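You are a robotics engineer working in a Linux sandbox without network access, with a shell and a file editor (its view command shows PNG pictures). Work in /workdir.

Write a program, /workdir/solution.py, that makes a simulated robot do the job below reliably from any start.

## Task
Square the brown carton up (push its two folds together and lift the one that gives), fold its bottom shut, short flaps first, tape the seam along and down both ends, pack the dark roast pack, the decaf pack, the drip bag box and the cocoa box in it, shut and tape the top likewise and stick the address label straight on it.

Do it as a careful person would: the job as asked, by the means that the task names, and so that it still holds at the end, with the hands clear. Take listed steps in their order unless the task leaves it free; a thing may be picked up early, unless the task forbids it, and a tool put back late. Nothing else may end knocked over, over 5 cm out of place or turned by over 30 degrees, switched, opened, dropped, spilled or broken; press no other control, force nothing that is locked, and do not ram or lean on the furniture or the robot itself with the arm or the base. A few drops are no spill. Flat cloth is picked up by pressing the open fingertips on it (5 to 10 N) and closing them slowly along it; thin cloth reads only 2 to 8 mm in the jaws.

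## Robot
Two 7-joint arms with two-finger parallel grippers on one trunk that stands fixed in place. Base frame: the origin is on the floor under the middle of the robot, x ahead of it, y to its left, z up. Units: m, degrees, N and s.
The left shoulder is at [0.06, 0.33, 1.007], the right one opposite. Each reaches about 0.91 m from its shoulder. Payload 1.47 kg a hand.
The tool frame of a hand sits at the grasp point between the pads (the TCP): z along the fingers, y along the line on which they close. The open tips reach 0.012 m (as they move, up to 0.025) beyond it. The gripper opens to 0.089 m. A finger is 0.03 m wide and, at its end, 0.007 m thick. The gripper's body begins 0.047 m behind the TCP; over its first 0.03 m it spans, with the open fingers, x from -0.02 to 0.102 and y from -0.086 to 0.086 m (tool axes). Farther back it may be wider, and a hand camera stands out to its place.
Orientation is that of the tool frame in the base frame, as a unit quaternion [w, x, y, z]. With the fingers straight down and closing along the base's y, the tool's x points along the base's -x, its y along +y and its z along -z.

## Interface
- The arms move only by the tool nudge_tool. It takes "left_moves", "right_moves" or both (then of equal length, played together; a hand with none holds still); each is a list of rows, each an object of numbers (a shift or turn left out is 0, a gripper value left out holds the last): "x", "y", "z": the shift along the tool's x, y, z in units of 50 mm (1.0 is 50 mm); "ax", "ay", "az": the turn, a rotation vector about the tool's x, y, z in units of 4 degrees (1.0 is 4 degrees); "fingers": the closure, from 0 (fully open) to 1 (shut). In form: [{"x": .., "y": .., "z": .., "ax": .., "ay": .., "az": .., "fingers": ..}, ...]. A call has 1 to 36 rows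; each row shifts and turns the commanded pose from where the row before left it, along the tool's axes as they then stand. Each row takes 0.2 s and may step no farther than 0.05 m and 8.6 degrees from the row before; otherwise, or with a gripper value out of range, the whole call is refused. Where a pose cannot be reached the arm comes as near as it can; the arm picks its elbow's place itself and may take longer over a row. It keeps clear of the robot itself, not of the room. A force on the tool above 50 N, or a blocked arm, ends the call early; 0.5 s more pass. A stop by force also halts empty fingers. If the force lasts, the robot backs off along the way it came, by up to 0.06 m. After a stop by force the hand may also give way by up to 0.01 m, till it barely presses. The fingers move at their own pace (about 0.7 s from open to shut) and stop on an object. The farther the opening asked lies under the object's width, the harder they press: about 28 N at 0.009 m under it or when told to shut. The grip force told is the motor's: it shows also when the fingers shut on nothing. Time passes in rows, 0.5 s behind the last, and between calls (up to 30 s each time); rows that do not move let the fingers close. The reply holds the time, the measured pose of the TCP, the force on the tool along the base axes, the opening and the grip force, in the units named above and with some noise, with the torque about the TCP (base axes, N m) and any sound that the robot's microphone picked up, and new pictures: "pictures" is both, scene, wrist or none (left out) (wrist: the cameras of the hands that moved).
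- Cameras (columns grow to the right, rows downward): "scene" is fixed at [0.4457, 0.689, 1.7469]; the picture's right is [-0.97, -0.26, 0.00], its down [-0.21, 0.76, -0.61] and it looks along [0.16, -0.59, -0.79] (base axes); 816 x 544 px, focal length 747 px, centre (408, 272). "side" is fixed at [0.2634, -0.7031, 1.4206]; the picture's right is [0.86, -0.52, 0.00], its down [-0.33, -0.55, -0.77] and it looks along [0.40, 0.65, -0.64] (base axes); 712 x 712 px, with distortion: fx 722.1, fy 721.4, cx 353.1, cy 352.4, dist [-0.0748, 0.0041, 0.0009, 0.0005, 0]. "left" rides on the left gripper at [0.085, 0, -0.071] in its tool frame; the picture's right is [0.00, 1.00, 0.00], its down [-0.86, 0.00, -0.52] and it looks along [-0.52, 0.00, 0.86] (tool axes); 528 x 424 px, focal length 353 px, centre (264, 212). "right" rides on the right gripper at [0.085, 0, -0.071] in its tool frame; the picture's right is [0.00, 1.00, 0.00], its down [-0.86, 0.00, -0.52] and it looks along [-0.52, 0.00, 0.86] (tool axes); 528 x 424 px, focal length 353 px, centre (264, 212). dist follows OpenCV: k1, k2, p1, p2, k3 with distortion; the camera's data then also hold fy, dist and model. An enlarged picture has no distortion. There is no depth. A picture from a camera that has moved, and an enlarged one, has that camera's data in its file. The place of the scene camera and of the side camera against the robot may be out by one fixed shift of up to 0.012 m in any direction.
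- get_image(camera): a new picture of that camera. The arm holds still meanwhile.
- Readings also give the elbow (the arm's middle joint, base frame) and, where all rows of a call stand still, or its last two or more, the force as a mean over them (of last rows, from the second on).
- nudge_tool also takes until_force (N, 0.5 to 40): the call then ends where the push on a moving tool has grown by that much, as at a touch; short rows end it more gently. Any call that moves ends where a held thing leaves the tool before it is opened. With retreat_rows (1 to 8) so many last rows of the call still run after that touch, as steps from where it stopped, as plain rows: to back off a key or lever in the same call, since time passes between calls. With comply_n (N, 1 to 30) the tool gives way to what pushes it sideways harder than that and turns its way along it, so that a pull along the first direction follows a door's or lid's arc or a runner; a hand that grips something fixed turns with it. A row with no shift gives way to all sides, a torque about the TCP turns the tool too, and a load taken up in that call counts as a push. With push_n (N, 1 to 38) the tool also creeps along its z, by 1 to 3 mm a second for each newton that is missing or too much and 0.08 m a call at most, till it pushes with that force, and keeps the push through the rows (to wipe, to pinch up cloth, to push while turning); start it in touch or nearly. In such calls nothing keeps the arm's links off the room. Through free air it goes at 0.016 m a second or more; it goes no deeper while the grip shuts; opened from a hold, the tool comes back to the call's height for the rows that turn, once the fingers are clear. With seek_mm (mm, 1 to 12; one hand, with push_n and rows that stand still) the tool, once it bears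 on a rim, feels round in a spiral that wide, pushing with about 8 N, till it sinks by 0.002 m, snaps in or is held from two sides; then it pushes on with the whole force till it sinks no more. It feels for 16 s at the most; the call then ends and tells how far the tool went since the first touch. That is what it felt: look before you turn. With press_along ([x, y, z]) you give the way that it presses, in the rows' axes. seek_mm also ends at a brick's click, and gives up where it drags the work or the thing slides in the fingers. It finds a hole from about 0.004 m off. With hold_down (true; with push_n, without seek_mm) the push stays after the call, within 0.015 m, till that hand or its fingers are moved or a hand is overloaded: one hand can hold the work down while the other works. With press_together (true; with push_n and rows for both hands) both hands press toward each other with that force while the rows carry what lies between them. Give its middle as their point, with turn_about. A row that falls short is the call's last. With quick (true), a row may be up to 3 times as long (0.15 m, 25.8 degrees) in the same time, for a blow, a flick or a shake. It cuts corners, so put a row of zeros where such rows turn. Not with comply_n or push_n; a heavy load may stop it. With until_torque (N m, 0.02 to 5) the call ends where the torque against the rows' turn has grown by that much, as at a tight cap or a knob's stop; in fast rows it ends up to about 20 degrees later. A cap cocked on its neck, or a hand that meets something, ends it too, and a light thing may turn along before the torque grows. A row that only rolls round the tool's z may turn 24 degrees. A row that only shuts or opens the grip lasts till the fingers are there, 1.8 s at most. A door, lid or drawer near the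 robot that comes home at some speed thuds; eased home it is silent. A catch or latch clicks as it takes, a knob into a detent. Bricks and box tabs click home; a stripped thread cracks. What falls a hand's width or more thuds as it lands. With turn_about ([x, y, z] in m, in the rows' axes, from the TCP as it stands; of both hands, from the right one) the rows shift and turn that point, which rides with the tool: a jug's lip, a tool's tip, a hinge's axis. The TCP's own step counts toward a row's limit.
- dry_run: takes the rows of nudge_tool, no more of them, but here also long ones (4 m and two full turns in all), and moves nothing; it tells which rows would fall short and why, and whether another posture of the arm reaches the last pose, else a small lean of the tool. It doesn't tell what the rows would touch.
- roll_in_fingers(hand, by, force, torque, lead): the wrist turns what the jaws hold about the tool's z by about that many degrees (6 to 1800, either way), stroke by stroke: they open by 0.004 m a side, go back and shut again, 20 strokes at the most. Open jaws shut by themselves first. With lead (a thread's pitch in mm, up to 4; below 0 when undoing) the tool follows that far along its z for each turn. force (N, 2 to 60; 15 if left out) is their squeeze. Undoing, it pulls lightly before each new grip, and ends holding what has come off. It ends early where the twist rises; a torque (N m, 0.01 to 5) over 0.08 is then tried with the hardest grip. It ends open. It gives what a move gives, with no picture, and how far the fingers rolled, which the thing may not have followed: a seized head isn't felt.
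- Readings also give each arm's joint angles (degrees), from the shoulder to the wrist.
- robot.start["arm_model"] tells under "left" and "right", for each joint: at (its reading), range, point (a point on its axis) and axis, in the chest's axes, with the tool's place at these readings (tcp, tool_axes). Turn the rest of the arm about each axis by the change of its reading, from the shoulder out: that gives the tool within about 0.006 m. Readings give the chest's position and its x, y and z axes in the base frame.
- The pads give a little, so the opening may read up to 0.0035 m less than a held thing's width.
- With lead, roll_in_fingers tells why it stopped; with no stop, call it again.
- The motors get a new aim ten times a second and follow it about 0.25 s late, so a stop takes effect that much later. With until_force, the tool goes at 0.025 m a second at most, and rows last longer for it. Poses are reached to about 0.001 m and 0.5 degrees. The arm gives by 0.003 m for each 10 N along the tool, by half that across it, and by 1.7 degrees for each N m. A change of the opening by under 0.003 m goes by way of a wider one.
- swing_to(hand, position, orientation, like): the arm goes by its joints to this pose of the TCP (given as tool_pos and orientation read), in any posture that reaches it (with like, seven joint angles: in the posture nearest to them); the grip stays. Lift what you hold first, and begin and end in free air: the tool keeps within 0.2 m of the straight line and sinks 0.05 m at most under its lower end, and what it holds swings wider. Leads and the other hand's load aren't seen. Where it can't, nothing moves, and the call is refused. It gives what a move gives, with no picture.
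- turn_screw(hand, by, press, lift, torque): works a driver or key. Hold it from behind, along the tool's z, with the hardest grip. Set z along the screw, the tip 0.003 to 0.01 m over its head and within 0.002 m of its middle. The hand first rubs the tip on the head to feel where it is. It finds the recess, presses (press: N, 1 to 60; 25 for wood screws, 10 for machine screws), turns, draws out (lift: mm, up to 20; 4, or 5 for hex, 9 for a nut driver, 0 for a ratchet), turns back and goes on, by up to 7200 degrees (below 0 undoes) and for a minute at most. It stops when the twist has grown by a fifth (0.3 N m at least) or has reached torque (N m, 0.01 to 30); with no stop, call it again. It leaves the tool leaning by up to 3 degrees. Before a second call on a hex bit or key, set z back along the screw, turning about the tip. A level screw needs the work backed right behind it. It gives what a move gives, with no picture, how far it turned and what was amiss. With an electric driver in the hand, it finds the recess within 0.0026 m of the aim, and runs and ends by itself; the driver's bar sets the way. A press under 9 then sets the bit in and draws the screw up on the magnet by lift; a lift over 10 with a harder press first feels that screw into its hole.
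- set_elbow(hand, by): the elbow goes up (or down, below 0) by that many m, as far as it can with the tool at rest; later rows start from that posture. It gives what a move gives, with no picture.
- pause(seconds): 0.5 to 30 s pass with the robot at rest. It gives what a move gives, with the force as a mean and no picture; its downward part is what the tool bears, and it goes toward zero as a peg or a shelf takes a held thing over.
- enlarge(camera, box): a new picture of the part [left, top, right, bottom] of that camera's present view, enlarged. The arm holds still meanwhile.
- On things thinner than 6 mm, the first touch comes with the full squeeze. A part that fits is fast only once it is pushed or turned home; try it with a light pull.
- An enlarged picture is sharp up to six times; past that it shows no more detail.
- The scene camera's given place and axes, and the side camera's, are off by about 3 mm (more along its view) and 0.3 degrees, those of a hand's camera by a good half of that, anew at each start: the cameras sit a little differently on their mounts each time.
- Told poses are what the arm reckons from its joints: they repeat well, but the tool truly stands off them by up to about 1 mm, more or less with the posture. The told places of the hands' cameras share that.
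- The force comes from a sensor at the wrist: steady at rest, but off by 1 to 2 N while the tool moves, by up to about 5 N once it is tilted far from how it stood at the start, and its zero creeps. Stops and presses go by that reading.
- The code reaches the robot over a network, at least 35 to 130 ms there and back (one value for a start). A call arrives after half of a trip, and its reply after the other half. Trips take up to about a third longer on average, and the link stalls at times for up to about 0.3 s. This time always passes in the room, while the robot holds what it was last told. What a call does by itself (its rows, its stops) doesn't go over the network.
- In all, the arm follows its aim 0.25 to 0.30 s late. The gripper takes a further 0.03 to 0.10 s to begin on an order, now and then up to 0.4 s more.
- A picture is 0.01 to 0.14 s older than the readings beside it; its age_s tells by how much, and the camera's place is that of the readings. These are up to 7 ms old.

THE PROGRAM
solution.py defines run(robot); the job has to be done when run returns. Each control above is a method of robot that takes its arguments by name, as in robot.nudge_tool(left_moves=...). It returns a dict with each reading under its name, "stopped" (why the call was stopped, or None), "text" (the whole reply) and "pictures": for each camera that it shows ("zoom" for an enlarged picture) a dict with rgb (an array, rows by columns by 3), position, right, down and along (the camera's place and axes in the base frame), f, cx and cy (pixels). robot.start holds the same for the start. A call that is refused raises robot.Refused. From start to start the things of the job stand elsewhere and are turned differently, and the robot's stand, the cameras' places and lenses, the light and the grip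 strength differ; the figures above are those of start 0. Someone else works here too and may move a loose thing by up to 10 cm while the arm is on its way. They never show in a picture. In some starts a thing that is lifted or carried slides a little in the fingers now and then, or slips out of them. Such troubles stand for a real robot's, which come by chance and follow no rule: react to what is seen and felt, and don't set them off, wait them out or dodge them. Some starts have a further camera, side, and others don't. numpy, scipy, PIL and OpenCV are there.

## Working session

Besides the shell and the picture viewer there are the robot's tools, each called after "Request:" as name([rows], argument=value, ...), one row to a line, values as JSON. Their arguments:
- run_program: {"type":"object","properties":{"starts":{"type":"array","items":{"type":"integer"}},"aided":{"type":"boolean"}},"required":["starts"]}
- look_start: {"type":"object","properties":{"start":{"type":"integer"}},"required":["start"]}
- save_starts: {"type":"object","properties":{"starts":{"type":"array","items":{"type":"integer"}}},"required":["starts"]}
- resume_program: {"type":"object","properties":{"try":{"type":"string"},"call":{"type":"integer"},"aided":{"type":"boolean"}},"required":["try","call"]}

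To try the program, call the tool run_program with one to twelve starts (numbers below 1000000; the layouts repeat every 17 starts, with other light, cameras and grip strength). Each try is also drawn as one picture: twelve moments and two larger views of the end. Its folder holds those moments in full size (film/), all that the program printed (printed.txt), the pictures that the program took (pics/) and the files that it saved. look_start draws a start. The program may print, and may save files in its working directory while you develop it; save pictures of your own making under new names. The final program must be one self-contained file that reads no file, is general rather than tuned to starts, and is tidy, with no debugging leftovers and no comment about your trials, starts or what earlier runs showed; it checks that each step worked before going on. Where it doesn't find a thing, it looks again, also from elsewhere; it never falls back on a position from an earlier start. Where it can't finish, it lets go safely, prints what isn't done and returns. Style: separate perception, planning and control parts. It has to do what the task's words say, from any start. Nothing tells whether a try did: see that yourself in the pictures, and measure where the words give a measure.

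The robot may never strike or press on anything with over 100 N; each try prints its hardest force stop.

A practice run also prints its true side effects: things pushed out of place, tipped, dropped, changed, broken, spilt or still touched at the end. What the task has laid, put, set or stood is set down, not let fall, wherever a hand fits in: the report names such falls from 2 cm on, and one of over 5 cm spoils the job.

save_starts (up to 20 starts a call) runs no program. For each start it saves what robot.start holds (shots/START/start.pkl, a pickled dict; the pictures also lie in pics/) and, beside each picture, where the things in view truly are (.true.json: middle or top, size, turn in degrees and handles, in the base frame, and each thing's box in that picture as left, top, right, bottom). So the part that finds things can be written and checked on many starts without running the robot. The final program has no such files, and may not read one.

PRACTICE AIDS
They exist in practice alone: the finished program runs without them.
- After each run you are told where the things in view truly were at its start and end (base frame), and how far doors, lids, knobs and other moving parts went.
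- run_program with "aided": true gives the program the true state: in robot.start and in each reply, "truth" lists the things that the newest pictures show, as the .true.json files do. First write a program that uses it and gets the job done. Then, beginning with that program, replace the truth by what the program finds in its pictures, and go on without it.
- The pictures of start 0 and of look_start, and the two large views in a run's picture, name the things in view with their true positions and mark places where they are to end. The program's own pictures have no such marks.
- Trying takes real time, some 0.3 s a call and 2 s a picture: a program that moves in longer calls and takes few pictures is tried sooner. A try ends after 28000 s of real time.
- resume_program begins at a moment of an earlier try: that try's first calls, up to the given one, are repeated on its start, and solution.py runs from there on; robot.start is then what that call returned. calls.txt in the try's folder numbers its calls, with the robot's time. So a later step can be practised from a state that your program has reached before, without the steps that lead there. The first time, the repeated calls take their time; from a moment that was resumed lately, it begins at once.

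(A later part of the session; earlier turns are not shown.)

```bash
cd /workdir && cat src/c_plan.py
```

```text
# ----------------------------------------------------------------------------------------------
# Planning: poses (point, axes) of the hands and paths made of them
# ----------------------------------------------------------------------------------------------
# The carton is worked on with its seam aslant: so the gun meets both end walls nearly head-on,
# within reach of the right arm, and the left arm stays out of its way.
WORK_YAW = -42.0
START_LEG, END_LEG = 0.048, 0.042       # how far down the end walls the roller goes
SHOULDERS = {hand: np.array([0.06, 0.33 * SIDE[hand], 1.007]) for hand in HANDS}
READY_POSTURE = [0.0, -33.0, 0.0, 135.0, 0.0, 58.0, 0.0]        # joint angles of either arm
ELBOW_OUT_POSTURE = [-35.0, 40.0, 45.0, 80.0, 80.0, 35.0, 100.0]   # of the right arm, before taping


def work_place(label):
    """Where the carton stands: before the robot, with room for a good between it and the feeder."""
    return Place((0.608, np.clip(label.point[1] - 0.31, -0.072, -0.036), TABLE), WORK_YAW)


def leaning(toward=0.0, tilt=0.0, camera=0.0):
    """Fingers down with the camera toward one azimuth, then the wrist leant toward another."""
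    return rot(heading(toward + 90), tilt) @ frame(-Z, heading(camera))


def shifted(pose, shift):
    return pose[0] + shift, pose[1]


def closure(width):
    return float(np.clip(1 - width / FULL_WIDTH, 0, 1))


def stretch(hand, pose):
    """The share of the arm's reach that a pose takes."""
    x, y, z = (pose[0] - SHOULDERS[hand]) @ pose[1]
    return math.hypot(math.hypot(x, y) - 0.076, z - 0.247) / 0.648


def raised(hand, pose, height, reach=0.975):
    """The pose moved up to a height, and leant toward the shoulder as far as the reach needs."""
    point = pose[0] * (1, 1, 0) + height * Z
    axis = heading(azimuth_of(SHOULDERS[hand] - point) + 90)
    poses = [(point, rot(axis, tilt) @ pose[1]) for tilt in range(0, 45, 3)]
    return next((pose for pose in poses if stretch(hand, pose) < reach), poses[-1])


def lifting_clear(hand, pose):
    """A path straight up from among the things."""
    heights = sweep(pose[0][2], max(pose[0][2] + 0.01, 1.10), 0.04)
    return [raised(hand, pose, height, 0.995) for height in heights]


def turning(hand, start, end):
    """A path between poses with the fingers down that does not wind the wrist up."""
    point = (start[0] + end[0]) / 2
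    outward = azimuth_of(point - SHOULDERS[hand])
    camera = outward + sum(wrap(azimuth_of(pose[1][:, 0]) - outward) for pose in (start, end)) / 2
    return [raised(hand, (point, leaning(camera=camera)), point[2]), end]


def ready_pose(hand):
    return np.array([0.45, 0.30 * SIDE[hand], 1.08]), leaning(180, 20)


def viewing(eye, target, up=Z):
    """The pose that puts a hand's camera at eye, looking at target."""
    along, down = frame(np.subtract(target, eye), -up).T[[2, 0]]
    axes = Rotation.from_matrix(np.column_stack([np.cross(down, along), down, along]) @ CAMERA_AXES.T).as_matrix()
    return eye - axes @ CAMERA_POINT, axes


def table_view(hand, aside=0.25):
    """A hand's camera high over its half of the table; the fingers hide only the table's edge."""
    return viewing(np.array([0.44, aside * SIDE[hand], 1.29]), (0.60, aside * SIDE[hand], TABLE), X)


def table_views(*hands, asides=(0.25, 0.45, 0.12)):
    return [{hand: table_view(hand, aside) for hand in hands} for aside in asides]


def close_view(hand, point):
    """A hand's camera nearly over a point, higher than the carton."""
    outward = unit((point - SHOULDERS[hand]) * (1, 1, 0))
    back = max(0.03, np.linalg.norm((point - SHOULDERS[hand])[:2]) - 0.62)
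    eye = (point - back * outward) * (1, 1, 0) + 1.15 * Z
    return viewing(eye, point - 0.02 * outward, outward)


def tape_views(box):
    """Each hand's camera looks at one end wall."""
    return {'left': viewing(box.at(-0.30, 0.06, 0.30), box.at(-0.13, 0, 0)),
            'right': viewing(box.at(0.22, -0.22, 0.30), box.at(0.11, 0, 0))}


def carton_view(hand, point):
    """A hand's camera looks down at the carton from its own side, over the fingers."""
    eye = np.array([0.41, point[1] + 0.24 * SIDE[hand], point[2] + 0.41])
    return viewing(eye, point + (eye - point) * (0.3, 0.3, 0) - 0.04 * Z, point - eye + Z)


def touching(point, normal, axes):
    """Shut fingertips, centred over point, just touch the face that has this outward normal."""
    middle = axes[:, 2] * TIP
    return point - middle + normal * ((middle - TIP_CORNERS @ axes.T) @ normal).max(), axes


def pivoting(point, normal, axes):
    """The foremost corner of the shut fingertips is at point."""
    corners = TIP_CORNERS[:4] @ axes.T
    return point - corners[np.argmin(corners @ normal)], axes


# Squaring up. The hinge is the crease on the table between the flat carton's two lower walls.

FOLD_HEIGHT = {'left': 0.0032, 'right': 0.010}       # where a fingertip bites into its fold
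SQUEEZE, OVERBEND = 0.022, 134


def hinge_of_flat(flat):
    return Place(flat.at(0, (SHORT - LONG) / 2) * (1, 1, 0) + TABLE * Z, flat.yaw)


def hinge_of_tube(tube, angle):
    return Place(tube.at(0, (SHORT - LONG * cos(angle)) / 2) * (1, 1, 0) + TABLE * Z, tube.yaw)


def tube_on(hinge):
    return Place(hinge.at(0, -SHORT / 2, END), hinge.yaw)


def squaring_slide(hinge):
    """How far the carton is drawn to the left while it opens, to end before the robot."""
    return float(np.clip(0.065 - hinge.point[1], 0.07, 0.17))


def fold_pose(hinge, hand, aside, height, tilt):
    axes = leaning(hinge.yaw + 90 * SIDE[hand], tilt, hinge.yaw)
    return hinge.at(0, aside, height + FOLD_HEIGHT[hand]) - axes @ (0, 0.006 * SIDE[hand], TIP), axes


def squeezing(hinge, gap, height=0.0):
    """The shut fingertips outside the two folds."""
    return {'left': fold_pose(hinge, 'left', LONG + gap, height, 12),
            'right': fold_pose(hinge, 'right', -SHORT - gap, height, 12)}


def opening(hinge, angle, slide):
    """The left fold is lifted by angle while it stays pushed toward the right one."""
    along, across = ramp(angle, (6, 0.022), (20, 0.0073), (80, 0.0073), (95, 0.0036)), ramp(angle, (0, 0), (20, 0.0014))
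    inward = along * cos(angle) + across * sin(angle)
    down = max(0, along * sin(angle) - across * cos(angle)) * min(1, angle / 20) / 3
    aside = ramp(angle, (30, 0), (90, slide))
    return {'left': fold_pose(hinge, 'left', aside + LONG * cos(angle) - inward, LONG * sin(angle) - down,
                              ramp(angle, (20, 12), (90, 45))),
            'right': fold_pose(hinge, 'right', aside - SHORT + max(0, inward), ramp(angle, (20, 0), (80, 0.002)),
                               ramp(angle, (20, 12), (80, 42)))}


def bending(hinge, angle, radius=0.2, gap=0.004):
    """The left fingertips on the left wall, which stands at this angle."""
    return fold_pose(hinge, 'left', radius * cos(angle) + gap * sin(angle), radius * sin(angle) - gap * cos(angle), 45)


# Carrying the carton between both hands

CLAMP_ROLL = 15     # of the right hand, so that its wrist can turn the carton right over


def clamp_poses(box, gap, grip):
    """The open right hand square on one long wall and the left fingertip as a pivot opposite it."""
    axes = box.axes @ rot(Y, CLAMP_ROLL) @ frame(Y, -Z)
    right = box.at(grip[0], -FLANK - gap - tip_length(FULL_WIDTH), grip[1]), axes
    toward = 90 + ramp(box.yaw, (-47, -8), (-15, 0))
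    left = pivoting(box.at(grip[0], FLANK + gap, grip[1]), box.y, leaning(toward, 57, toward - 90))
    return {'left': left, 'right': right}


def clamp_approach(box, grip):
    """Where the hands come from, and go to, over the things on the table."""
    poses = clamp_poses(box, 0.02, grip)
    return {'left': shifted(poses['left'], 0.08 * (Y + Z) - 0.03 * X),
            'right': shifted(poses['right'], 0.10 * Z - 0.02 * box.y)}


def resting_height(pitch, bottom):
    """How high the middle of a carton on the table is; bottom is how far that end stands out."""
    upright = cos(pitch)
    return TABLE + END * abs(sin(pitch)) + (RIM * upright if upright > 0 else -bottom * upright)


def set_down(place):
    return place.lifted(resting_height(place.pitch, LID) - 0.001 - place.point[2])


def stand_up_path(tube, work):
    """From lying on a short wall to standing bottom-up at the work place, just off the table."""
    path = []
    for t in sweep(0, 1, 1 / 18):
        point = tube.point + t * (work.point - tube.point) * X
        point[2] = resting_height(90 * t - 90, RIM) + ramp(t, (0, 0.015), (0.3, 0.03), (1, 0.055))
        path.append(Place(point, tube.yaw, 90 * t - 90))
    start, end = path[-1].point, work.point + (RIM + 0.055) * Z
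    return path + [Place(start + min(1, 1.6 * t) * (end - start), tube.yaw + t * (work.yaw - tube.yaw))
                   for t in sweep(0, 1, 1 / 12)]


def turn_over_path(box, work):
    """From bottom-up to upright at the work place, just off the table."""
    path = []
    for t in sweep(0, 1, 1 / 36):
        point = box.point + min(1, 3 * t) * (work.point - box.point) - 0.04 * sin(180 * t) * box.x
        point[2] = resting_height(-180 * t, LID) + ramp(t, (0, 0.02), (0.1, 0.05))
        path.append(Place(point, box.yaw + min(1, 3 * t) * (work.yaw - box.yaw), -180 * t))
    return path


# Folding and holding the flaps

CREASE, SEAM_HOLD_WIDTH = 97, 0.066     # how far a short flap is bent; the jaws astride the seam


def short_flap_pose(box, end, angle, lift=0.0):
    """The right fingertips bear down on the edge of a short flap that is folded by angle."""
    inward = -end * box.x
    along, outer = Z * cos(angle) + inward * sin(angle), Z * sin(angle) - inward * cos(angle)
    axes = leaning(box.yaw - 90, ramp(angle, (25, 20), (80, 5)), box.yaw)
    edge = (box.at(end * LONG / 2, 0, SHORT_HINGE) + along * (FLAP - ramp(angle, (50, 0), (95, 0.006)))
            + outer * CARD * min(1, 0.5 + angle / 10) + inward * ramp(angle, (0, 0), (5, 0.0015), (25, 0)))
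    press = ramp(angle, (20, 0.007), (45, 0.0035), (90, 0.0023))
    return edge + (lift - press) * Z - axes @ (0, -0.006 * np.sign(axes[2, 1]), TIP), axes


def short_flaps_hold(box, height):
    """The open left hand bridges both short flaps, beside the right long flap's sweep."""
    axes = leaning(box.yaw + 180, ramp(height, (0.0, 0), (0.04, 4), (0.07, 10), (0.12, 16)), box.yaw + 90)
    along = ramp(height, (0.02, -0.015), (0.06, -0.002))
    return box.at(along, 0.03, SHORT_HINGE + CARD + height) - axes[:, 2] * tip_length(FULL_WIDTH), axes


def flap_hand(box, hand):
    return leaning(90, 45, 0) if hand == 'left' else leaning(box.yaw - 90, 45, box.yaw)


def long_flap_pose(box, hand, angle, gap):
    """A hand's fingertips over the outer face of its long flap, which is folded by angle."""
    inward, along = -SIDE[hand] * box.y, -0.03 if hand == 'left' else 0.0
    up, outer = Z * cos(angle) + inward * sin(angle), Z * sin(angle) - inward * cos(angle)
    point = box.at(along, SIDE[hand] * SHORT / 2, LONG_HINGE) + up * ramp(angle, (40, 0.073), (90, 0.055))
    return touching(point + outer * (CARD + gap), outer, flap_hand(box, hand))


def beside_long_flap(box, hand):
    return shifted(long_flap_pose(box, hand, 0, 0.05 if hand == 'left' else 0.09), 0.06 * Z)


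def seam_hold(box, height):
    """The half-open left hand astride the seam, on the half that the gun comes to last."""
    axes = leaning(box.yaw + 180, 25, box.yaw)
    return box.at(-0.05, 0, LID + height + 0.016 * sin(25)) - axes[:, 2] * tip_length(SEAM_HOLD_WIDTH), axes


def flank_hold(box, height):
    """The shut left hand on the left long flap, clear of the gun's track."""
    return touching(box.at(-0.03, 0.072, LID + height), Z, flap_hand(box, 'left'))


# The tape gun

GUN_OPENING = 0.055
GUN_WAYPOINT = np.array([0.50, -0.38, 1.08]), leaning(-90, 30)
GUN_RETURN = np.array([0.56, -0.38, 1.14]), leaning(-100, 40)
GUN_HANGING = np.array([0.44, -0.27, 1.20]), frame(Y, -Z)
GUN_STOP = np.array([0.428, -0.06, 1.10]), frame(-Y, X)          # the left hand, facing its side plate
GUN_PLATE = GUN_MIDDLE + GUN_GRIP[2] - TABLE                     # that plate, from the gripping TCP


def gun_grasp(gun, height=0.0):
    """The hand round the gun's handle, leant toward its tail as far as the reach needs."""
    poses = [(gun.at(*GUN_GRIP) + TIP * (cos(tilt) - 1) * Z / 2, leaning(gun.yaw + 180, tilt, gun.yaw))
             for tilt in range(0, 36, 3)]
    grasp = next((pose for pose in poses if stretch('right', shifted(pose, 0.02 * Z)) < 0.987), poses[-1])
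    poses = [shifted(grasp, height * Z - back * gun.x) for back in np.linspace(0, height, 11)]
    return next((pose for pose in poses if stretch('right', pose) < 0.987), poses[-1])


def gun_lifted(gun):
    return shifted(gun_grasp(gun, 0.2), -0.05 * gun.x)


class Track:
    """The right hand's poses that lead the gun's roller up one end wall, along the seam and down
    the other. Depth is how far the roller is aimed into the card; swing leans the gun toward the
    start wall."""

    START_SWING, END_SWING = 62, -72

    def __init__(self, box):
        self.box, self.roller = box, (GUN_ROLLER - GUN_GRIP) * (1, -1, -1)

    def lengthen(self, early):
        """Allow for a roller that has met the start wall sooner than planned."""
        self.roller[0] += early / sin(self.START_SWING)

    def pose(self, x, z, swing):
        axes = self.box.axes @ rot(Y, swing) @ frame(Y, -Z)
        return self.box.at(x, 0, z) - axes @ self.roller, axes

    def above(self):
        return self.pose(0.05, LID + 0.12, 0)

    def before(self):
        return self.pose(END + 0.045, LID + 0.08, 35)

    def after(self):
        return self.pose(-END - 0.06, LID + 0.05, -10)

    def start_wall(self, down, depth):
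        return self.pose(END + ROLLER_RADIUS - depth, LID - down, self.START_SWING)

    def top(self, x, depth):
        return self.pose(x, LID + ROLLER_RADIUS - depth, 0)

    def end_wall(self, down, depth, swing=None):
        swing = ramp(down, (0.006, -56), (0.016, self.END_SWING)) if swing is None else swing
        return self.pose(-END - ROLLER_RADIUS + depth, LID - down, swing)

    def corner(self, side, rise, depth, swing):
        radius = ROLLER_RADIUS + 0.003 - depth
        return self.pose(side * (END - 0.003 + radius * cos(rise)), LID - 0.003 + radius * sin(rise), swing)

    def first_corner(self, wall_depth, top_depth):
        return [self.corner(1, rise, ramp(rise, (0, wall_depth), (30, top_depth)),
                            ramp(rise, (15, self.START_SWING), (90, 10))) for rise in sweep(0, 90, 10)]

    def second_corner(self, top_depth, wall_depth):
        return [self.corner(-1, rise, ramp(rise, (45, wall_depth), (90, top_depth)),
                            ramp(rise, (0, -50), (45, -20), (90, 0))) for rise in sweep(90, 0, 10)]


# The goods: where they may lie, how they are slid aside and how they are picked up

BACK_OF_TABLE = Block.standing((1.08, 0.0), 0, (0.4, 2.0, 0.4))      # where the leaflet stands


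def hand_points(pose, width):
    """Points all over a hand."""
    half = width / 2
    parts = [((-0.037, -0.052, -0.19), (0.037, 0.052, -0.047)), ((-0.058, -0.03, -0.12), (0.108, 0.03, -0.066)),
             ((-0.018, -0.055 - 0.36 * width, -0.09), (0.018, 0.055 + 0.36 * width, -0.05))]
    for side in (-1, 1):
        parts += [((-0.016, side * half, -0.012), (0.016, side * (half + 0.013), tip_length(width))),
                  ((-0.018, side * half, -0.05), (0.018, side * (half + 0.024), -0.012))]
    points = np.concatenate([np.stack(np.meshgrid(*np.linspace(low, high, 5).T), -1).reshape(-1, 3) for low, high in parts])
    return pose[0] + points @ pose[1].T


def fits(hand, pose, width, obstacles, margin=0.005):
    """The arm reaches the pose, its wrist is not wound up, and the hand touches nothing."""
    outward = azimuth_of(pose[0] - SHOULDERS[hand])
    if stretch(hand, pose) > 0.994 or abs(wrap(azimuth_of(pose[1][:, 0]) - outward)) > 135:
        return False
    points = hand_points(pose, width)
    return all(block.distance(points) > margin for block in obstacles)


def share_out(goods):
    """The hand for each good: the left one takes the two that lie on the left."""
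    names = sorted(goods, key=lambda name: -goods[name].point[1])
    return dict(zip(names, ('left', 'left', 'right', 'right')))


def carton_block(box):
    return Block.standing(box.point, box.yaw, (2 * END, 2 * FLANK, box.point[2] + RIM - TABLE))


def feeder_block(label):
    return Block.standing(label.at(0.028), label.yaw, (0.12, 0.12, FEEDER_TOP - TABLE))


def label_block(label):
    return Block.standing(label.point, label.yaw, (LABEL_LENGTH, LABEL_WIDTH, FEEDER_TOP + 0.003 - TABLE))


def gun_blocks(gun):
    return [Block.standing(gun.at(-0.12, -0.026), gun.yaw, (0.14, 0.025, 0.045)),
            Block.standing(gun.at(0.032, -0.008), gun.yaw, (0.175, 0.126, 0.058))]


def work_room(flat, work, gun):
    """The parts of the table that must be free to square up and turn the carton and to take the gun."""
    return [Block.standing(flat.point, flat.yaw, (0.06, LONG + SHORT + 0.10, 0.1)),
            Block.standing(gun.at(*GUN_GRIP), gun.yaw, (0.05, 0.10, 0.1)),
            Block.standing(work.point, work.yaw, (2 * END + 0.08, 2 * FLANK + 0.08, 0.1)),
            Block.standing(work.at(0, -0.2), work.yaw, (0.21, 0.3, 0.1))]


STACK_GRIP, STACK_GAP = 0.041, 0.007      # from the carton's middle: a packing hand, a good's inner end
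GOOD_GRIP_DEPTH, GOOD_GRIP_PLAY = 0.008, 0.016


def good_grasp(good, camera):
    """The hand over the good, with its camera toward one end: the hand's back then clears the carton."""
    offset = good.size[0] / 2 + STACK_GAP - STACK_GRIP
    point = good.point + offset * heading(camera) + (good.size[2] / 2 - GOOD_GRIP_DEPTH) * Z
    return point, leaning(camera=camera)


def find_grasp(hand, good, obstacles):
    """A free grasp from which the good can be lifted straight up, or None."""
    if any(good.clearance(block) < 0.002 for block in obstacles if block.top > good.top + 0.02):
        return None
    outward = azimuth_of(good.point - SHOULDERS[hand])
    for camera in sorted((good.yaw, good.yaw + 180), key=lambda azimuth: abs(wrap(azimuth - outward))):
        if fits(hand, good_grasp(good, camera), good.size[1] + GOOD_GRIP_PLAY, obstacles + [BACK_OF_TABLE]):
            return good_grasp(good, camera)
    return None


def find_slide(hand, good, in_the_way, obstacles, acceptable):
    """The shortest slide over the table to an acceptable place: the pose of shut fingertips on
    the good's top and their shift, or None."""
    inward = azimuth_of(SHOULDERS[hand] - good.point)
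    presses = [touching(good.at(z=good.size[2] / 2), Z, leaning(toward, tilt, inward + 180))
               for toward, tilt in ((inward, 0), (inward, 20), (inward, 38), (90 * SIDE[hand], 25))]
    presses = [pose for pose in presses if fits(hand, pose, 0, obstacles)]
    near = [(block, min(0.008, good.clearance(block) - 0.001)) for block in in_the_way]
    directions = list(range(0, 360, 15))
    for length in sweep(0.01, 0.3, 0.01):
        found = []
        for direction in directions[:]:
            shift = length * heading(direction)
            there = good.moved(shift)
            if any(there.clearance(block) < least for block, least in near):
                directions.remove(direction)
            elif (there.outline()[:, 0].min() > TABLE_EDGE + 0.002 and abs(there.point[1]) < 0.5
                  and acceptable(there) and acceptable(good.moved(shift * (1 + 0.012 / length)))):
                found += [(min(there.clearance(block) for block in obstacles), pose, shift * (1 + 0.008 / length))
                          for pose in presses if fits(hand, shifted(pose, shift), 0, obstacles)][:1]
        if found:
            return max(found, key=lambda option: option[0])[1:]
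    return None


def find_clearing(hand, good, solid, label, flat, work, room):
    """A slide that takes a good out of the work room, if possible to where it can be picked up."""
    obstacles = solid + [label_block(label)]
    later = obstacles + [carton_block(Place(work.point + LID * Z, work.yaw))]

    def outside(there):
        return all(there.clearance(block) > 0 for block in room)

    def handy(there):
        return outside(there) and find_grasp(hand, there, later) is not None

    in_the_way = solid + [flat, BACK_OF_TABLE]
    return (find_slide(hand, good, in_the_way, obstacles, handy)
            or find_slide(hand, good, in_the_way, obstacles, outside))


def carton_floor(box):
    return box.point[2] - SHORT_HINGE + CARD / 2


def good_in_stack(box, hand, good, packed):
    """Where a hand sets a good down: each hand has one end of the carton, and the good's x, like
    the hand's camera, points to the other end."""
    good = Block.standing(box.at(-SIDE[hand] * (good.size[0] / 2 + STACK_GAP)), box.yaw + 90 - 90 * SIDE[hand], good.size)
    below = [other.top for other in packed
             if good.clearance(Block.standing(other.point, other.yaw, other.size - (0.024, 0.01, 0))) < 0]
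    return good.moved((max(below + [carton_floor(box)]) - TABLE) * Z)


def stack_entry(box, hand, good):
    """The hand comes down clear of the end wall, and then moves toward it."""
    return shifted(good_grasp(good, good.yaw), SIDE[hand] * 0.018 * box.x)


# The label is pinched by the end that overhangs the feeder, and goes on the left flap

LABEL_PINCH, LABEL_ASIDE = 0.017, 0.045
LABEL_WAYPOINT = np.array([0.60, 0.34, 1.02]), leaning(180, 70)


def label_hold(label, tilt, ahead=0.0, height=0.0):
    """The left fingertips round the near end of a label that lies at this place."""
    axes = frame(label.x * cos(tilt) - Z * sin(tilt), -label.y)
    return label.at(LABEL_PINCH - LABEL_LENGTH / 2 + ahead, 0, height) - TIP * axes[:, 2], axes


def label_spot(box):
    return Place(box.at(0, LABEL_ASIDE, LID), box.yaw)


def label_laying(spot, height):
    """The label's far end rests where it belongs while its near end is held at this height."""
    free = LABEL_LENGTH - LABEL_PINCH
    return label_hold(spot, ramp(height, (0.012, 27), (0.05, 20)), free - math.sqrt(free ** 2 - min(height, 0.05) ** 2), height)


def label_dab(spot, x, y, height):
    return touching(spot.at(x, y, height), Z, leaning(spot.yaw - 90, 15, spot.yaw + 90))
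```

```bash
cd /workdir && cat src/d_ctrl.py src/dev.py src/mk.sh src/x11.py; cat dev/stage.py dev/k.py dev/log.sh dev/q.sh
```

```text
# ----------------------------------------------------------------------------------------------
# Control
# ----------------------------------------------------------------------------------------------
STIFFNESS = 1150.0      # N/m, of a hand that is aimed into something firm


class Arms:
    """Moves the hands along paths given in the base frame and keeps the newest readings."""

    def __init__(self, robot):
        self.robot, self.readings, self.sounds = robot, robot.start, ''
        self.aim = {hand: self.pose(hand) for hand in HANDS}
        self.carrying = dict.fromkeys(HANDS, False)

    def pose(self, hand):
        w, x, y, z = self.readings[hand + '_orientation']
        return np.array(self.readings[hand + '_tool_pos']), Rotation.from_quat([x, y, z, w]).as_matrix()

    def force(self, hand):
        return np.array(self.readings[hand + '_wrist_force'])

    def squeeze(self, along):
        """The mean push on the two hands from something between them, with the sensors' offsets."""
        return (self.force('left') - self.force('right')) @ along / 2

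    def width(self, hand):
        return self.readings[hand + '_width']

    def rebase(self, *hands):
        """Count further moves from the measured pose."""
        for hand in hands or HANDS:
            self.aim[hand] = self.pose(hand)

    def settle(self, *hands):
        """Come to rest in free air and take out the arm's sag and drift."""
        self.wait(0.5)
        self.rebase(*hands)

    def _call(self, control, **arguments):
        try:
            self.readings = getattr(self.robot, control)(**arguments)
        except self.robot.Refused as refusal:
            raise Trouble('the robot refused a move: %s' % refusal) from refusal
        self.sounds += ' %s' % self.readings.get('heard', '')
        return self.readings

    def _cut_up(self, paths, step, turn):
        """The paths in equal numbers of poses that are each one row apart."""
        poses = {hand: [self.aim[hand]] for hand in paths}
        for goals in zip(*paths.values()):
            legs = {hand: (*poses[hand][-1], goal[0] - poses[hand][-1][0],
                           Rotation.from_matrix(poses[hand][-1][1].T @ goal[1]).as_rotvec())
                    for hand, goal in zip(paths, goals)}
            count = max(max(np.linalg.norm(shift) / step, math.degrees(np.linalg.norm(spin)) / turn)
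                        for _, _, shift, spin in legs.values())
            for hand, (point, axes, shift, spin) in legs.items():
                poses[hand] += [(point + t * shift, axes @ Rotation.from_rotvec(t * spin).as_matrix())
                                for t in sweep(0, 1, 1 / max(count - 1e-3, 1))]
        return {hand: poses[hand][1:] for hand in paths}

    @staticmethod
    def _row(before, after):
        shift = before[1].T @ (after[0] - before[0]) / 0.05
        spin = np.degrees(Rotation.from_matrix(before[1].T @ after[1]).as_rotvec()) / 4
        return dict(zip(('x', 'y', 'z', 'ax', 'ay', 'az'), map(float, (*shift, *spin))))

    def move(self, paths, step=0.04, turn=8.0, widths=None, guard=None):
        """Play paths ({hand: [pose, ...]}) together. With guard, stop and return False where the
        push grows by that force."""
        poses = self._cut_up(paths, step, turn)
        widths = widths or {}
        while any(poses.values()):
            call = {} if guard is None else {'until_force': guard}
            for hand, path in poses.items():
                rows = [self._row(*pair) for pair in zip([self.aim[hand]] + path, path[:36])]
                if hand in widths:
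                    rows[0]['fingers'] = closure(widths[hand])
                call[hand + '_moves'] = rows
            stopped = self._call('nudge_tool', **call)['stopped'] or ''
            if any('out of reach' in key for key in self.readings):
                self.rebase(*poses)
                raise Trouble('a pose is out of reach')
            if not stopped:
                self.aim.update({hand: path[:36][-1] for hand, path in poses.items()})
                poses = {hand: path[36:] for hand, path in poses.items()}
                continue
            self.rebase()
            if 'left the tool' in stopped:
                if any(self.carrying[hand] for hand in poses):
                    self.carrying = dict.fromkeys(HANDS, False)
                    raise Trouble('it has slipped out of the fingers')
                done = int(stopped.split('row')[1].split()[0].strip(':,'))
                poses = self._cut_up({hand: path[min(done, len(path) - 1):] for hand, path in poses.items()},
                                     step, turn)
            elif guard is not None and 'limit' not in stopped and 'blocked' not in stopped:
                return False
            else:
                raise Trouble('the arm was ' + stopped.split(';')[0])
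        return True

    def go(self, hand, *path, width=None, **options):
        return self.move({hand: path}, widths=None if width is None else {hand: width}, **options)

    def go_both(self, *path, **options):
        """Like go, for a path of {hand: pose}."""
        return self.move({hand: [poses[hand] for poses in path] for hand in path[0]}, **options)

    def shift(self, hand, shift, **options):
        return self.go(hand, shifted(self.aim[hand], shift), **options)

    def feel(self, hand, pose_at, normal, depth, deepest, force):
        """Go to ever deeper poses until a face pushes back; gives that depth and the push."""
        free = self.force(hand)
        while depth <= deepest:
            self.go(hand, pose_at(depth), step=0.005)
            push = (self.force(hand) - free) @ normal
            if push > force:
                return depth, push
            depth += 0.003
        raise Trouble('the %s hand has met nothing' % hand)

    def slide(self, hand, press, shift):
        """Draw a thing over the table with the shut fingertips, which touch its top at press."""
        self.go(hand, raised(hand, press, 1.02), shifted(press, 0.03 * Z), width=0)
        self.settle(hand)
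        depth, push = self.feel(hand, lambda depth: shifted(press, -depth * Z), Z, -0.002, 0.012, 2.0)
        bearing = shifted(press, -(depth + (6.5 - push) / STIFFNESS) * Z)
        self.go(hand, bearing, bearing, shifted(bearing, shift), step=0.008)
        self.go(hand, shifted(press, shift + 0.012 * Z), step=0.008)
        self.go(hand, raised(hand, shifted(press, shift), 1.02))

    def set_elbow(self, hand, height):
        self._call('set_elbow', hand=hand, by=float(height - self.readings[hand + '_elbow'][2]))
        self.rebase(hand)

    def grip(self, hand, width):
        self._call('nudge_tool', **{hand + '_moves': [{'fingers': closure(width)}]})
        return self.width(hand)

    def release(self, hand, width):
        self.carrying[hand] = False
        self.grip(hand, width)

    def wait(self, seconds):
        self._call('pause', seconds=seconds)

    def swing(self, hand, pose, angles):
        """Go through free air to a pose, in the posture nearest to these joint angles."""
        x, y, z, w = map(float, Rotation.from_matrix(pose[1]).as_quat())
        self._call('swing_to', hand=hand, position=pose[0].tolist(), orientation=[w, x, y, z], like=angles)
        self.rebase(hand)

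    def take_posture(self, hand, angles, slack):
        """Where the joints are off these angles by more than slack, bring them nearer; the hand,
        which must be in free air, ends where it is."""
        if np.abs(np.subtract(self.readings[hand + '_joint angles'], angles)).max() > slack:
            self.swing(hand, self.aim[hand], angles)
        self.rebase(hand)

    def home(self, *hands):
        self.go_both({hand: ready_pose(hand) for hand in hands or HANDS})
        for hand in hands or HANDS:
            self.take_posture(hand, READY_POSTURE, 25)

    def picture(self, camera):
        try:
            return self.robot.get_image(camera=camera)['pictures'][camera]
        except self.robot.Refused as refusal:
            raise Trouble('there is no picture: %s' % refusal) from refusal


# ---- development overlay
import time,builtins
_LOGF=open('log.txt','w')
def print(*a): builtins.print(*a,file=_LOGF,flush=True)
def say(*a): print(*a); builtins.print(*a)
np.set_printoptions(precision=4, suppress=True, linewidth=200)
def fm(v,n): return '['+' '.join('%.*f'%(n,x) for x in v)+']'
T={}; LOG={'t0':time.time(),'q':True,'n':0}
def _note(r):
    for t in r.get('truth',[]) or []: T[t['name'].replace('brown carton ','')]=dict(t,clock=LOG['n'])
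def cstate():
    if 'brown carton' not in T: return ''
    c=T['brown carton']
    return 'C%s y%.0f t%.0f '%(fm(np.array(c['centre'])*1000,0),c['yaw'],c['tilt'])+' '.join('%s=%.0f'%(''.join(w[0] for w in n.replace('back','k').split()[:2]),t['now']) for n,t in sorted(T.items()) if 'now' in t and n not in('left wall','back wall') and abs(t['now'])>2)
_call0=Arms._call
def _call(s,control,**a):
    r=_call0(s,control,**a); _note(r); LOG['n']+=1
    hs=[h for h in HANDS if h+'_moves' in a or a.get('hand')==h]
    odd=' '.join('%s'%str(r[k])[:110] for k in r if 'reach' in k or k in('heard','stopped') and r[k])
    print('%d t%.1f/%.0f '%(LOG['n'],r['clock'],time.time()-LOG['t0'])+' | '.join('%s%s F%s w%.0f q%s'%(h[0],fm(s.pose(h)[0]*1000,0),fm(s.force(h),1),s.width(h)*1000,fm(r[h+'_joint angles'],0)) for h in hs),('!! '+odd) if odd else '')
    c=cstate()
    if c!=LOG.get('c'): print('      ',c); LOG['c']=c
    return r
Arms._call=_call
import pickle
def _pic(s,camera):
    r=s.robot.get_image(camera=camera); _note(r); LOG['n']+=1; print(LOG['n'],'t%.1f/%.0f'%(s.readings['clock'],time.time()-LOG['t0']),'pic',camera,LOG.get('tag'),cstate()); p=r['pictures'][camera]
    pickle.dump(dict(p,rgb=cv2.imencode('.png',np.ascontiguousarray(p['rgb']))[1],tag=LOG.get('tag'),camera=camera,truth=r.get('truth'),T=dict(T),clock=s.readings['clock'],width=s.readings.get(camera+'_width')),open('d_%03d_%s.pkl'%(LOG['n'],camera),'wb'))
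    return p
Arms.picture=_pic
def _n(s,t,h='right'):
    a=s.arms; p,R=a.pose(h); q,Q=a.aim[h]
    print('      #',t,'dev',fm(Q.T@(p-q)*1000,1),fm(np.degrees(Rotation.from_matrix(Q.T@R).as_rotvec()),1),'tq',fm(R.T@a.readings[h+'_wrist_torque'],2),'el',fm(a.readings[h+'_elbow'],2))
Job.note=_n
def fresh(n,k=4): return n in T and T[n]['clock']>=LOG['n']-k
def true_gun(views=None):
    if not fresh('red tape gun',8): return None
    g=T['red tape gun']; p=Place(g['centre'],g['yaw']); return Place(p.at(0.0355,0.0085,0),g['yaw'])
def true_flat(views=None):
    c=T['brown carton']; return Block.standing(np.array(c['centre'])+0.095*heading(c['yaw']),c['yaw']+90,(0.302,0.414,0.012))
def true_label(views=None): return Place(T['address label']['centre'],T['address label']['yaw']+90)
def true_good(views,name): t=T[name]; return Block.standing(t['centre'],t['yaw'],GOODS[name])
def true_carton(views,guess,shape):
    c=T['brown carton']; ang=[T[n]['now'] if n!='back wall' else 180-T[n]['now'] for n in('left wall','right wall','back wall') if fresh(n)]
    skew=(ang[0]-90) if ang else 0
    if shape is TUBE:
        yaw=wrap(c['yaw']+90,180); b=Place(np.array(c['centre'])-0.0968*heading(yaw+90),yaw,-90); b.point[2]=TABLE+END; b.skew=skew; return b
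    yaw=WORK_YAW+wrap(c['yaw']-WORK_YAW,180); p=Place(c['centre'],yaw)
    if fresh('back wall'): m=(np.array(c['centre'])+np.array(T['back wall']['centre']))/2
    else: m=min((p.at(0,s*0.0968,0) for s in(-1,1)),key=lambda q:np.linalg.norm((q-guess.point)[:2]))
    m[2]=shape.middle; b=Place(m,yaw); b.skew=skew; return b
_find_carton=find_carton; _best_fit=best_fit
def best_fit(fits,least):
    LOG['sup']=max([f[1] for f in fits],default=0); return _best_fit(fits,least)
TRUST=True
def find_carton(views,near,shape):
    b=_find_carton(views,near,shape)
    if 'brown carton' not in T:
        print('   fit',None if b is None else (fm(b.point*1000,0),'%.1f skew %.1f'%(b.yaw,b.skew),fm(b.flaps,0)),'sup %.2f'%LOG['sup']); return b
    t=true_carton(views,near,shape)
    if b is None: say('   NO FIT',shape_name(shape),'sup %.2f'%LOG['sup'],'call',LOG['n']); return t if TRUST else None
    e=t.axes.T@(b.point-t.point)*1000; ey=wrap(b.yaw-t.yaw,180)
    print('   fit err',shape_name(shape),fm(e,1),'%.1f'%ey,'skew %.1f/%.1f'%(b.skew,t.skew),fm(b.flaps,0),'sup %.2f'%LOG['sup'])
    if np.linalg.norm(e)>6 or abs(ey)>3:
        say('   BAD FIT',shape_name(shape),fm(e,1),'%.1f'%ey,'sup %.2f'%LOG['sup'],'call',LOG['n']); return t if TRUST else b
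    return b
def shape_name(shape): return next(n for n,v in globals().items() if v is shape and n.isupper())
def _tagged(name,tag):
    f=getattr(Job,name)
    def g(s,*a,**k):
        old=LOG.get('tag'); LOG['tag']=tag(*a); print('   >',LOG['tag'])
        try: r=f(s,*a,**k)
        finally: LOG['tag']=old
        if isinstance(r,Place): print('   <',fm(r.point*1000,0),'%.1f'%r.yaw,'skew %.1f'%getattr(r,'skew',0))
        return r
    setattr(Job,name,g)
_tagged('see_good',lambda n:'good '+n); _tagged('see_gun',lambda:'gun'); _tagged('see_carton',lambda sh,*a:'carton '+shape_name(sh))
def do_steps(robot,first=0,last=99,prepare=None):
    _note(robot.start); j=Job(robot)
    if prepare: prepare(j)
    for k,(text,step) in list(enumerate(j.steps()))[first:last]:
        LOG['tag']=text; print('=== STEP',k,text,'call',LOG['n'])
        try: step()
        except Trouble as e:
            say('TROUBLE in',text,':',e,'call',LOG['n']); j.arms.picture('scene'); j.arms.picture('left'); j.arms.picture('right'); return j
    say('done t%.0f wall %.0f'%(j.arms.readings['clock'],time.time()-LOG['t0'])); return j
#!/bin/bash
# usage: mk.sh [experiment.py]
cd /workdir/src
if [ -n "$1" ]; then cat a_geom.py $(ls b_perc.py 2>/dev/null) c_plan.py d_ctrl.py e_job.py dev.py $1 > ../solution.py
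else cat a_geom.py b_perc.py c_plan.py d_ctrl.py e_job.py > ../solution.py; fi
python3 -c "import ast;ast.parse(open('/workdir/solution.py').read())"
def run(robot): do_steps(robot)
import sys,time,glob,pickle; sys.path.insert(0,'/workdir/dev')
from lay import things
for f in ('a_geom','c_plan'): exec(open(f'/workdir/src/{f}.py').read())
GUN={0:(.72,-.52,0),1:(.69,-.46,10),2:(.69,-.51,10),3:(.69,-.48,0),4:(.7,-.45,0),5:(.758,-.583,-6),6:(.689,-.561,10),7:(.679,-.435,-2),8:(.743,-.385,-1),9:(.69,-.46,10),10:(.71,-.495,6),11:(.702,-.51,-1),12:(.751,-.523,-13),13:(.689,-.461,10),14:(.686,-.601,19),15:(.751,-.489,15),16:(.828,-.527,1)}
ims=[]
for s in range(17):
    T=things(s); t0=time.time()
    c=T['brown carton']; u=heading(c['yaw']); flat=Block.standing(np.array(c['centre'])+0.095*u,c['yaw']+90,(0.302,0.414,0.008))
    goods={n:Block.standing(T[n]['centre'],T[n]['yaw'],z) for n,z in GOODS.items()}; H=share_out(goods)
    label=Place(T['address label']['centre'],T['address label']['yaw']+90); work=work_place(label)
    g=(*T['red tape gun']['centre'][:2],T['red tape gun']['yaw']) if 'red tape gun' in T else GUN[s]; p=Place([g[0],g[1],GUN_MIDDLE],g[2]); gun=Place(p.at(0.0355,0.0085),g[2])
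    fixed=[feeder_block(label)]+gun_blocks(gun); room=work_room(flat,work,gun); future=carton_block(Place(work.point+LID*Z,WORK_YAW))
    im=np.full((230,390,3),255,np.uint8); px=lambda P:np.c_[(0.6-P[:,1])*300,(1.1-P[:,0])*300].round().astype(np.int32)
    def draw(b,col,th=1):
        P=px(b.outline()); cv2.fillPoly(im,[P],col) if th<0 else cv2.polylines(im,[P],True,col,th)
    draw(flat,(200,170,120),-1); [draw(b,(90,90,90),-1) for b in fixed]; draw(label_block(label),(200,200,200),-1); [draw(b,(0,0,0)) for b in room+[future]]
    COL=dict(zip(GOODS,((200,0,0),(0,150,0),(0,0,220),(230,200,0)))); [draw(b,COL[n]) for n,b in goods.items()]
    out=[]
    for rep in range(2):
      for n in GOODS:
        good=goods[n]; h=H[n]; others=[b for m,b in goods.items() if m!=n]
        if all(good.clearance(r)>0 for r in room): continue
        r=find_clearing(h,good,others+fixed,label,flat,work,room)
        if r is None: out.append(n[:4]+' NONE'); continue
        goods[n]=good.moved(r[1]); out.append('%s %s'%(n[:4],(r[1][:2]*100).round().astype(int)))
    [draw(b,COL[n],-1) for n,b in goods.items()]
    out.append('||')
    for n in GOODS:
        good=goods.pop(n); h=H[n]; others=list(goods.values()); obs=others+fixed+[label_block(label),future]
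        if find_grasp(h,good,obs) is None:
            r=find_slide(h,good,others+fixed+[future],obs,lambda b:find_grasp(h,b,obs) is not None)
            if r is None: out.append(n[:4]+' NONE'); continue
            out.append('%s %s'%(n[:4],(r[1][:2]*100).round().astype(int))); draw(good.moved(r[1]),COL[n],2)
    gg=gun_grasp(gun); print(s,'%.1fs'%(time.time()-t0),' '.join(out),'gun tilt %.0f'%np.degrees(np.arccos(-gg[1][2,2])),'%.2f'%stretch('right',gun_grasp(gun,0.2)),np.round(gun_grasp(gun,0.2)[0]-gg[0],2))
    cv2.line(im,(0,183),(390,183),(0,0,0)); cv2.putText(im,str(s),(5,20),0,.6,(0,0,0),2); ims.append(im[:215])
ims+=[ims[0]*0]*3
cv2.imwrite('/tmp/a.png',np.vstack([np.hstack(ims[i:i+4]) for i in range(0,20,4)])[:,:,::-1])
import pickle
for f in ('a_geom','c_plan'): exec(open(f'/workdir/src/{f}.py').read())
Rot=Rotation
exec(open('/workdir/dev/kin.py').read())
np.set_printoptions(precision=3,suppress=True,linewidth=200)
S=pickle.load(open('/workdir/shots/7/start.pkl','rb'))
K={h:Kin(S['arm_model'][h],np.array(S['chest position'])) for h in HANDS}
def near(h,pose,like):
    k=K[h]; like=np.radians(like); q,e=k.ik(*pose,like,200)
    for _ in range(60):
        pp,RR,P,A=k.chain(q); J=np.vstack([np.cross(A,pp-P).T,0.3*A.T]); n=np.linalg.svd(J)[2][-1]
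        q,e=k.ik(*pose,q-n*np.clip(n@(q-like)*0.5,-.2,.2))
    return np.degrees(q),e
def follow(h,q,path,show=True):
    k=K[h]; q=np.radians(q); p0,R0=k.chain(q)[:2]; out=[]
    for p,R in path:
        w=Rot.from_matrix(R0.T@R).as_rotvec(); n=int(max(np.linalg.norm(p-p0)/0.01,np.linalg.norm(w)/0.04))+1; worst=0
        for t in np.linspace(0,1,n+1)[1:]:
            q,e=k.ik(p0+t*(p-p0),R0@Rot.from_rotvec(t*w).as_matrix(),q); worst=max(worst,e)
        p0,R0=p,R; out.append(np.degrees(q))
        if show: print(np.round(p,3),np.round(np.degrees(q)).astype(int),'el',k.chain(q)[2][3],'ERR %.3f'%worst if worst>1e-3 else '')
    return out
def swing(h,q0,q1):
    for t in np.linspace(0,1,7):
        p,R=K[h].chain(np.radians(np.add(q0,t*np.subtract(q1,q0))))[:2]; print('  sw',p,'z',R[:,2],'x',R[:,0])
#!/bin/bash
# compact log: log.sh run_start from to width
grep -v '^      C' /workdir/runs/$1*/log.txt | sed -e 's/ q\[[^]]*\]//g; s/ el \[.*//; s/ dev \[[^]]*\] \[[^]]*\]//; s/; the commanded pose.*//' | paste -sd' ' | sed 's/ \([0-9]* \(t[0-9]\)\)/\n\1/g' | sed 's/  */ /g; s/\.[0-9]\/[0-9]*//' | cut -c1-${4:-170} | sed -n "$2,$3p"
#!/bin/bash
# joints log: q.sh run_start n_last
grep -v '^       C\|#\| pic ' /workdir/runs/$1*/log.txt | sed 's/ F\[[^]]*\]//g; s/ C\[.*//; s/ \(t[0-9]*\)\.[0-9]\/[0-9]*/ \1/; s/; the commanded.*//' | tail -${2:-8} | cut -c1-${3:-230}
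```

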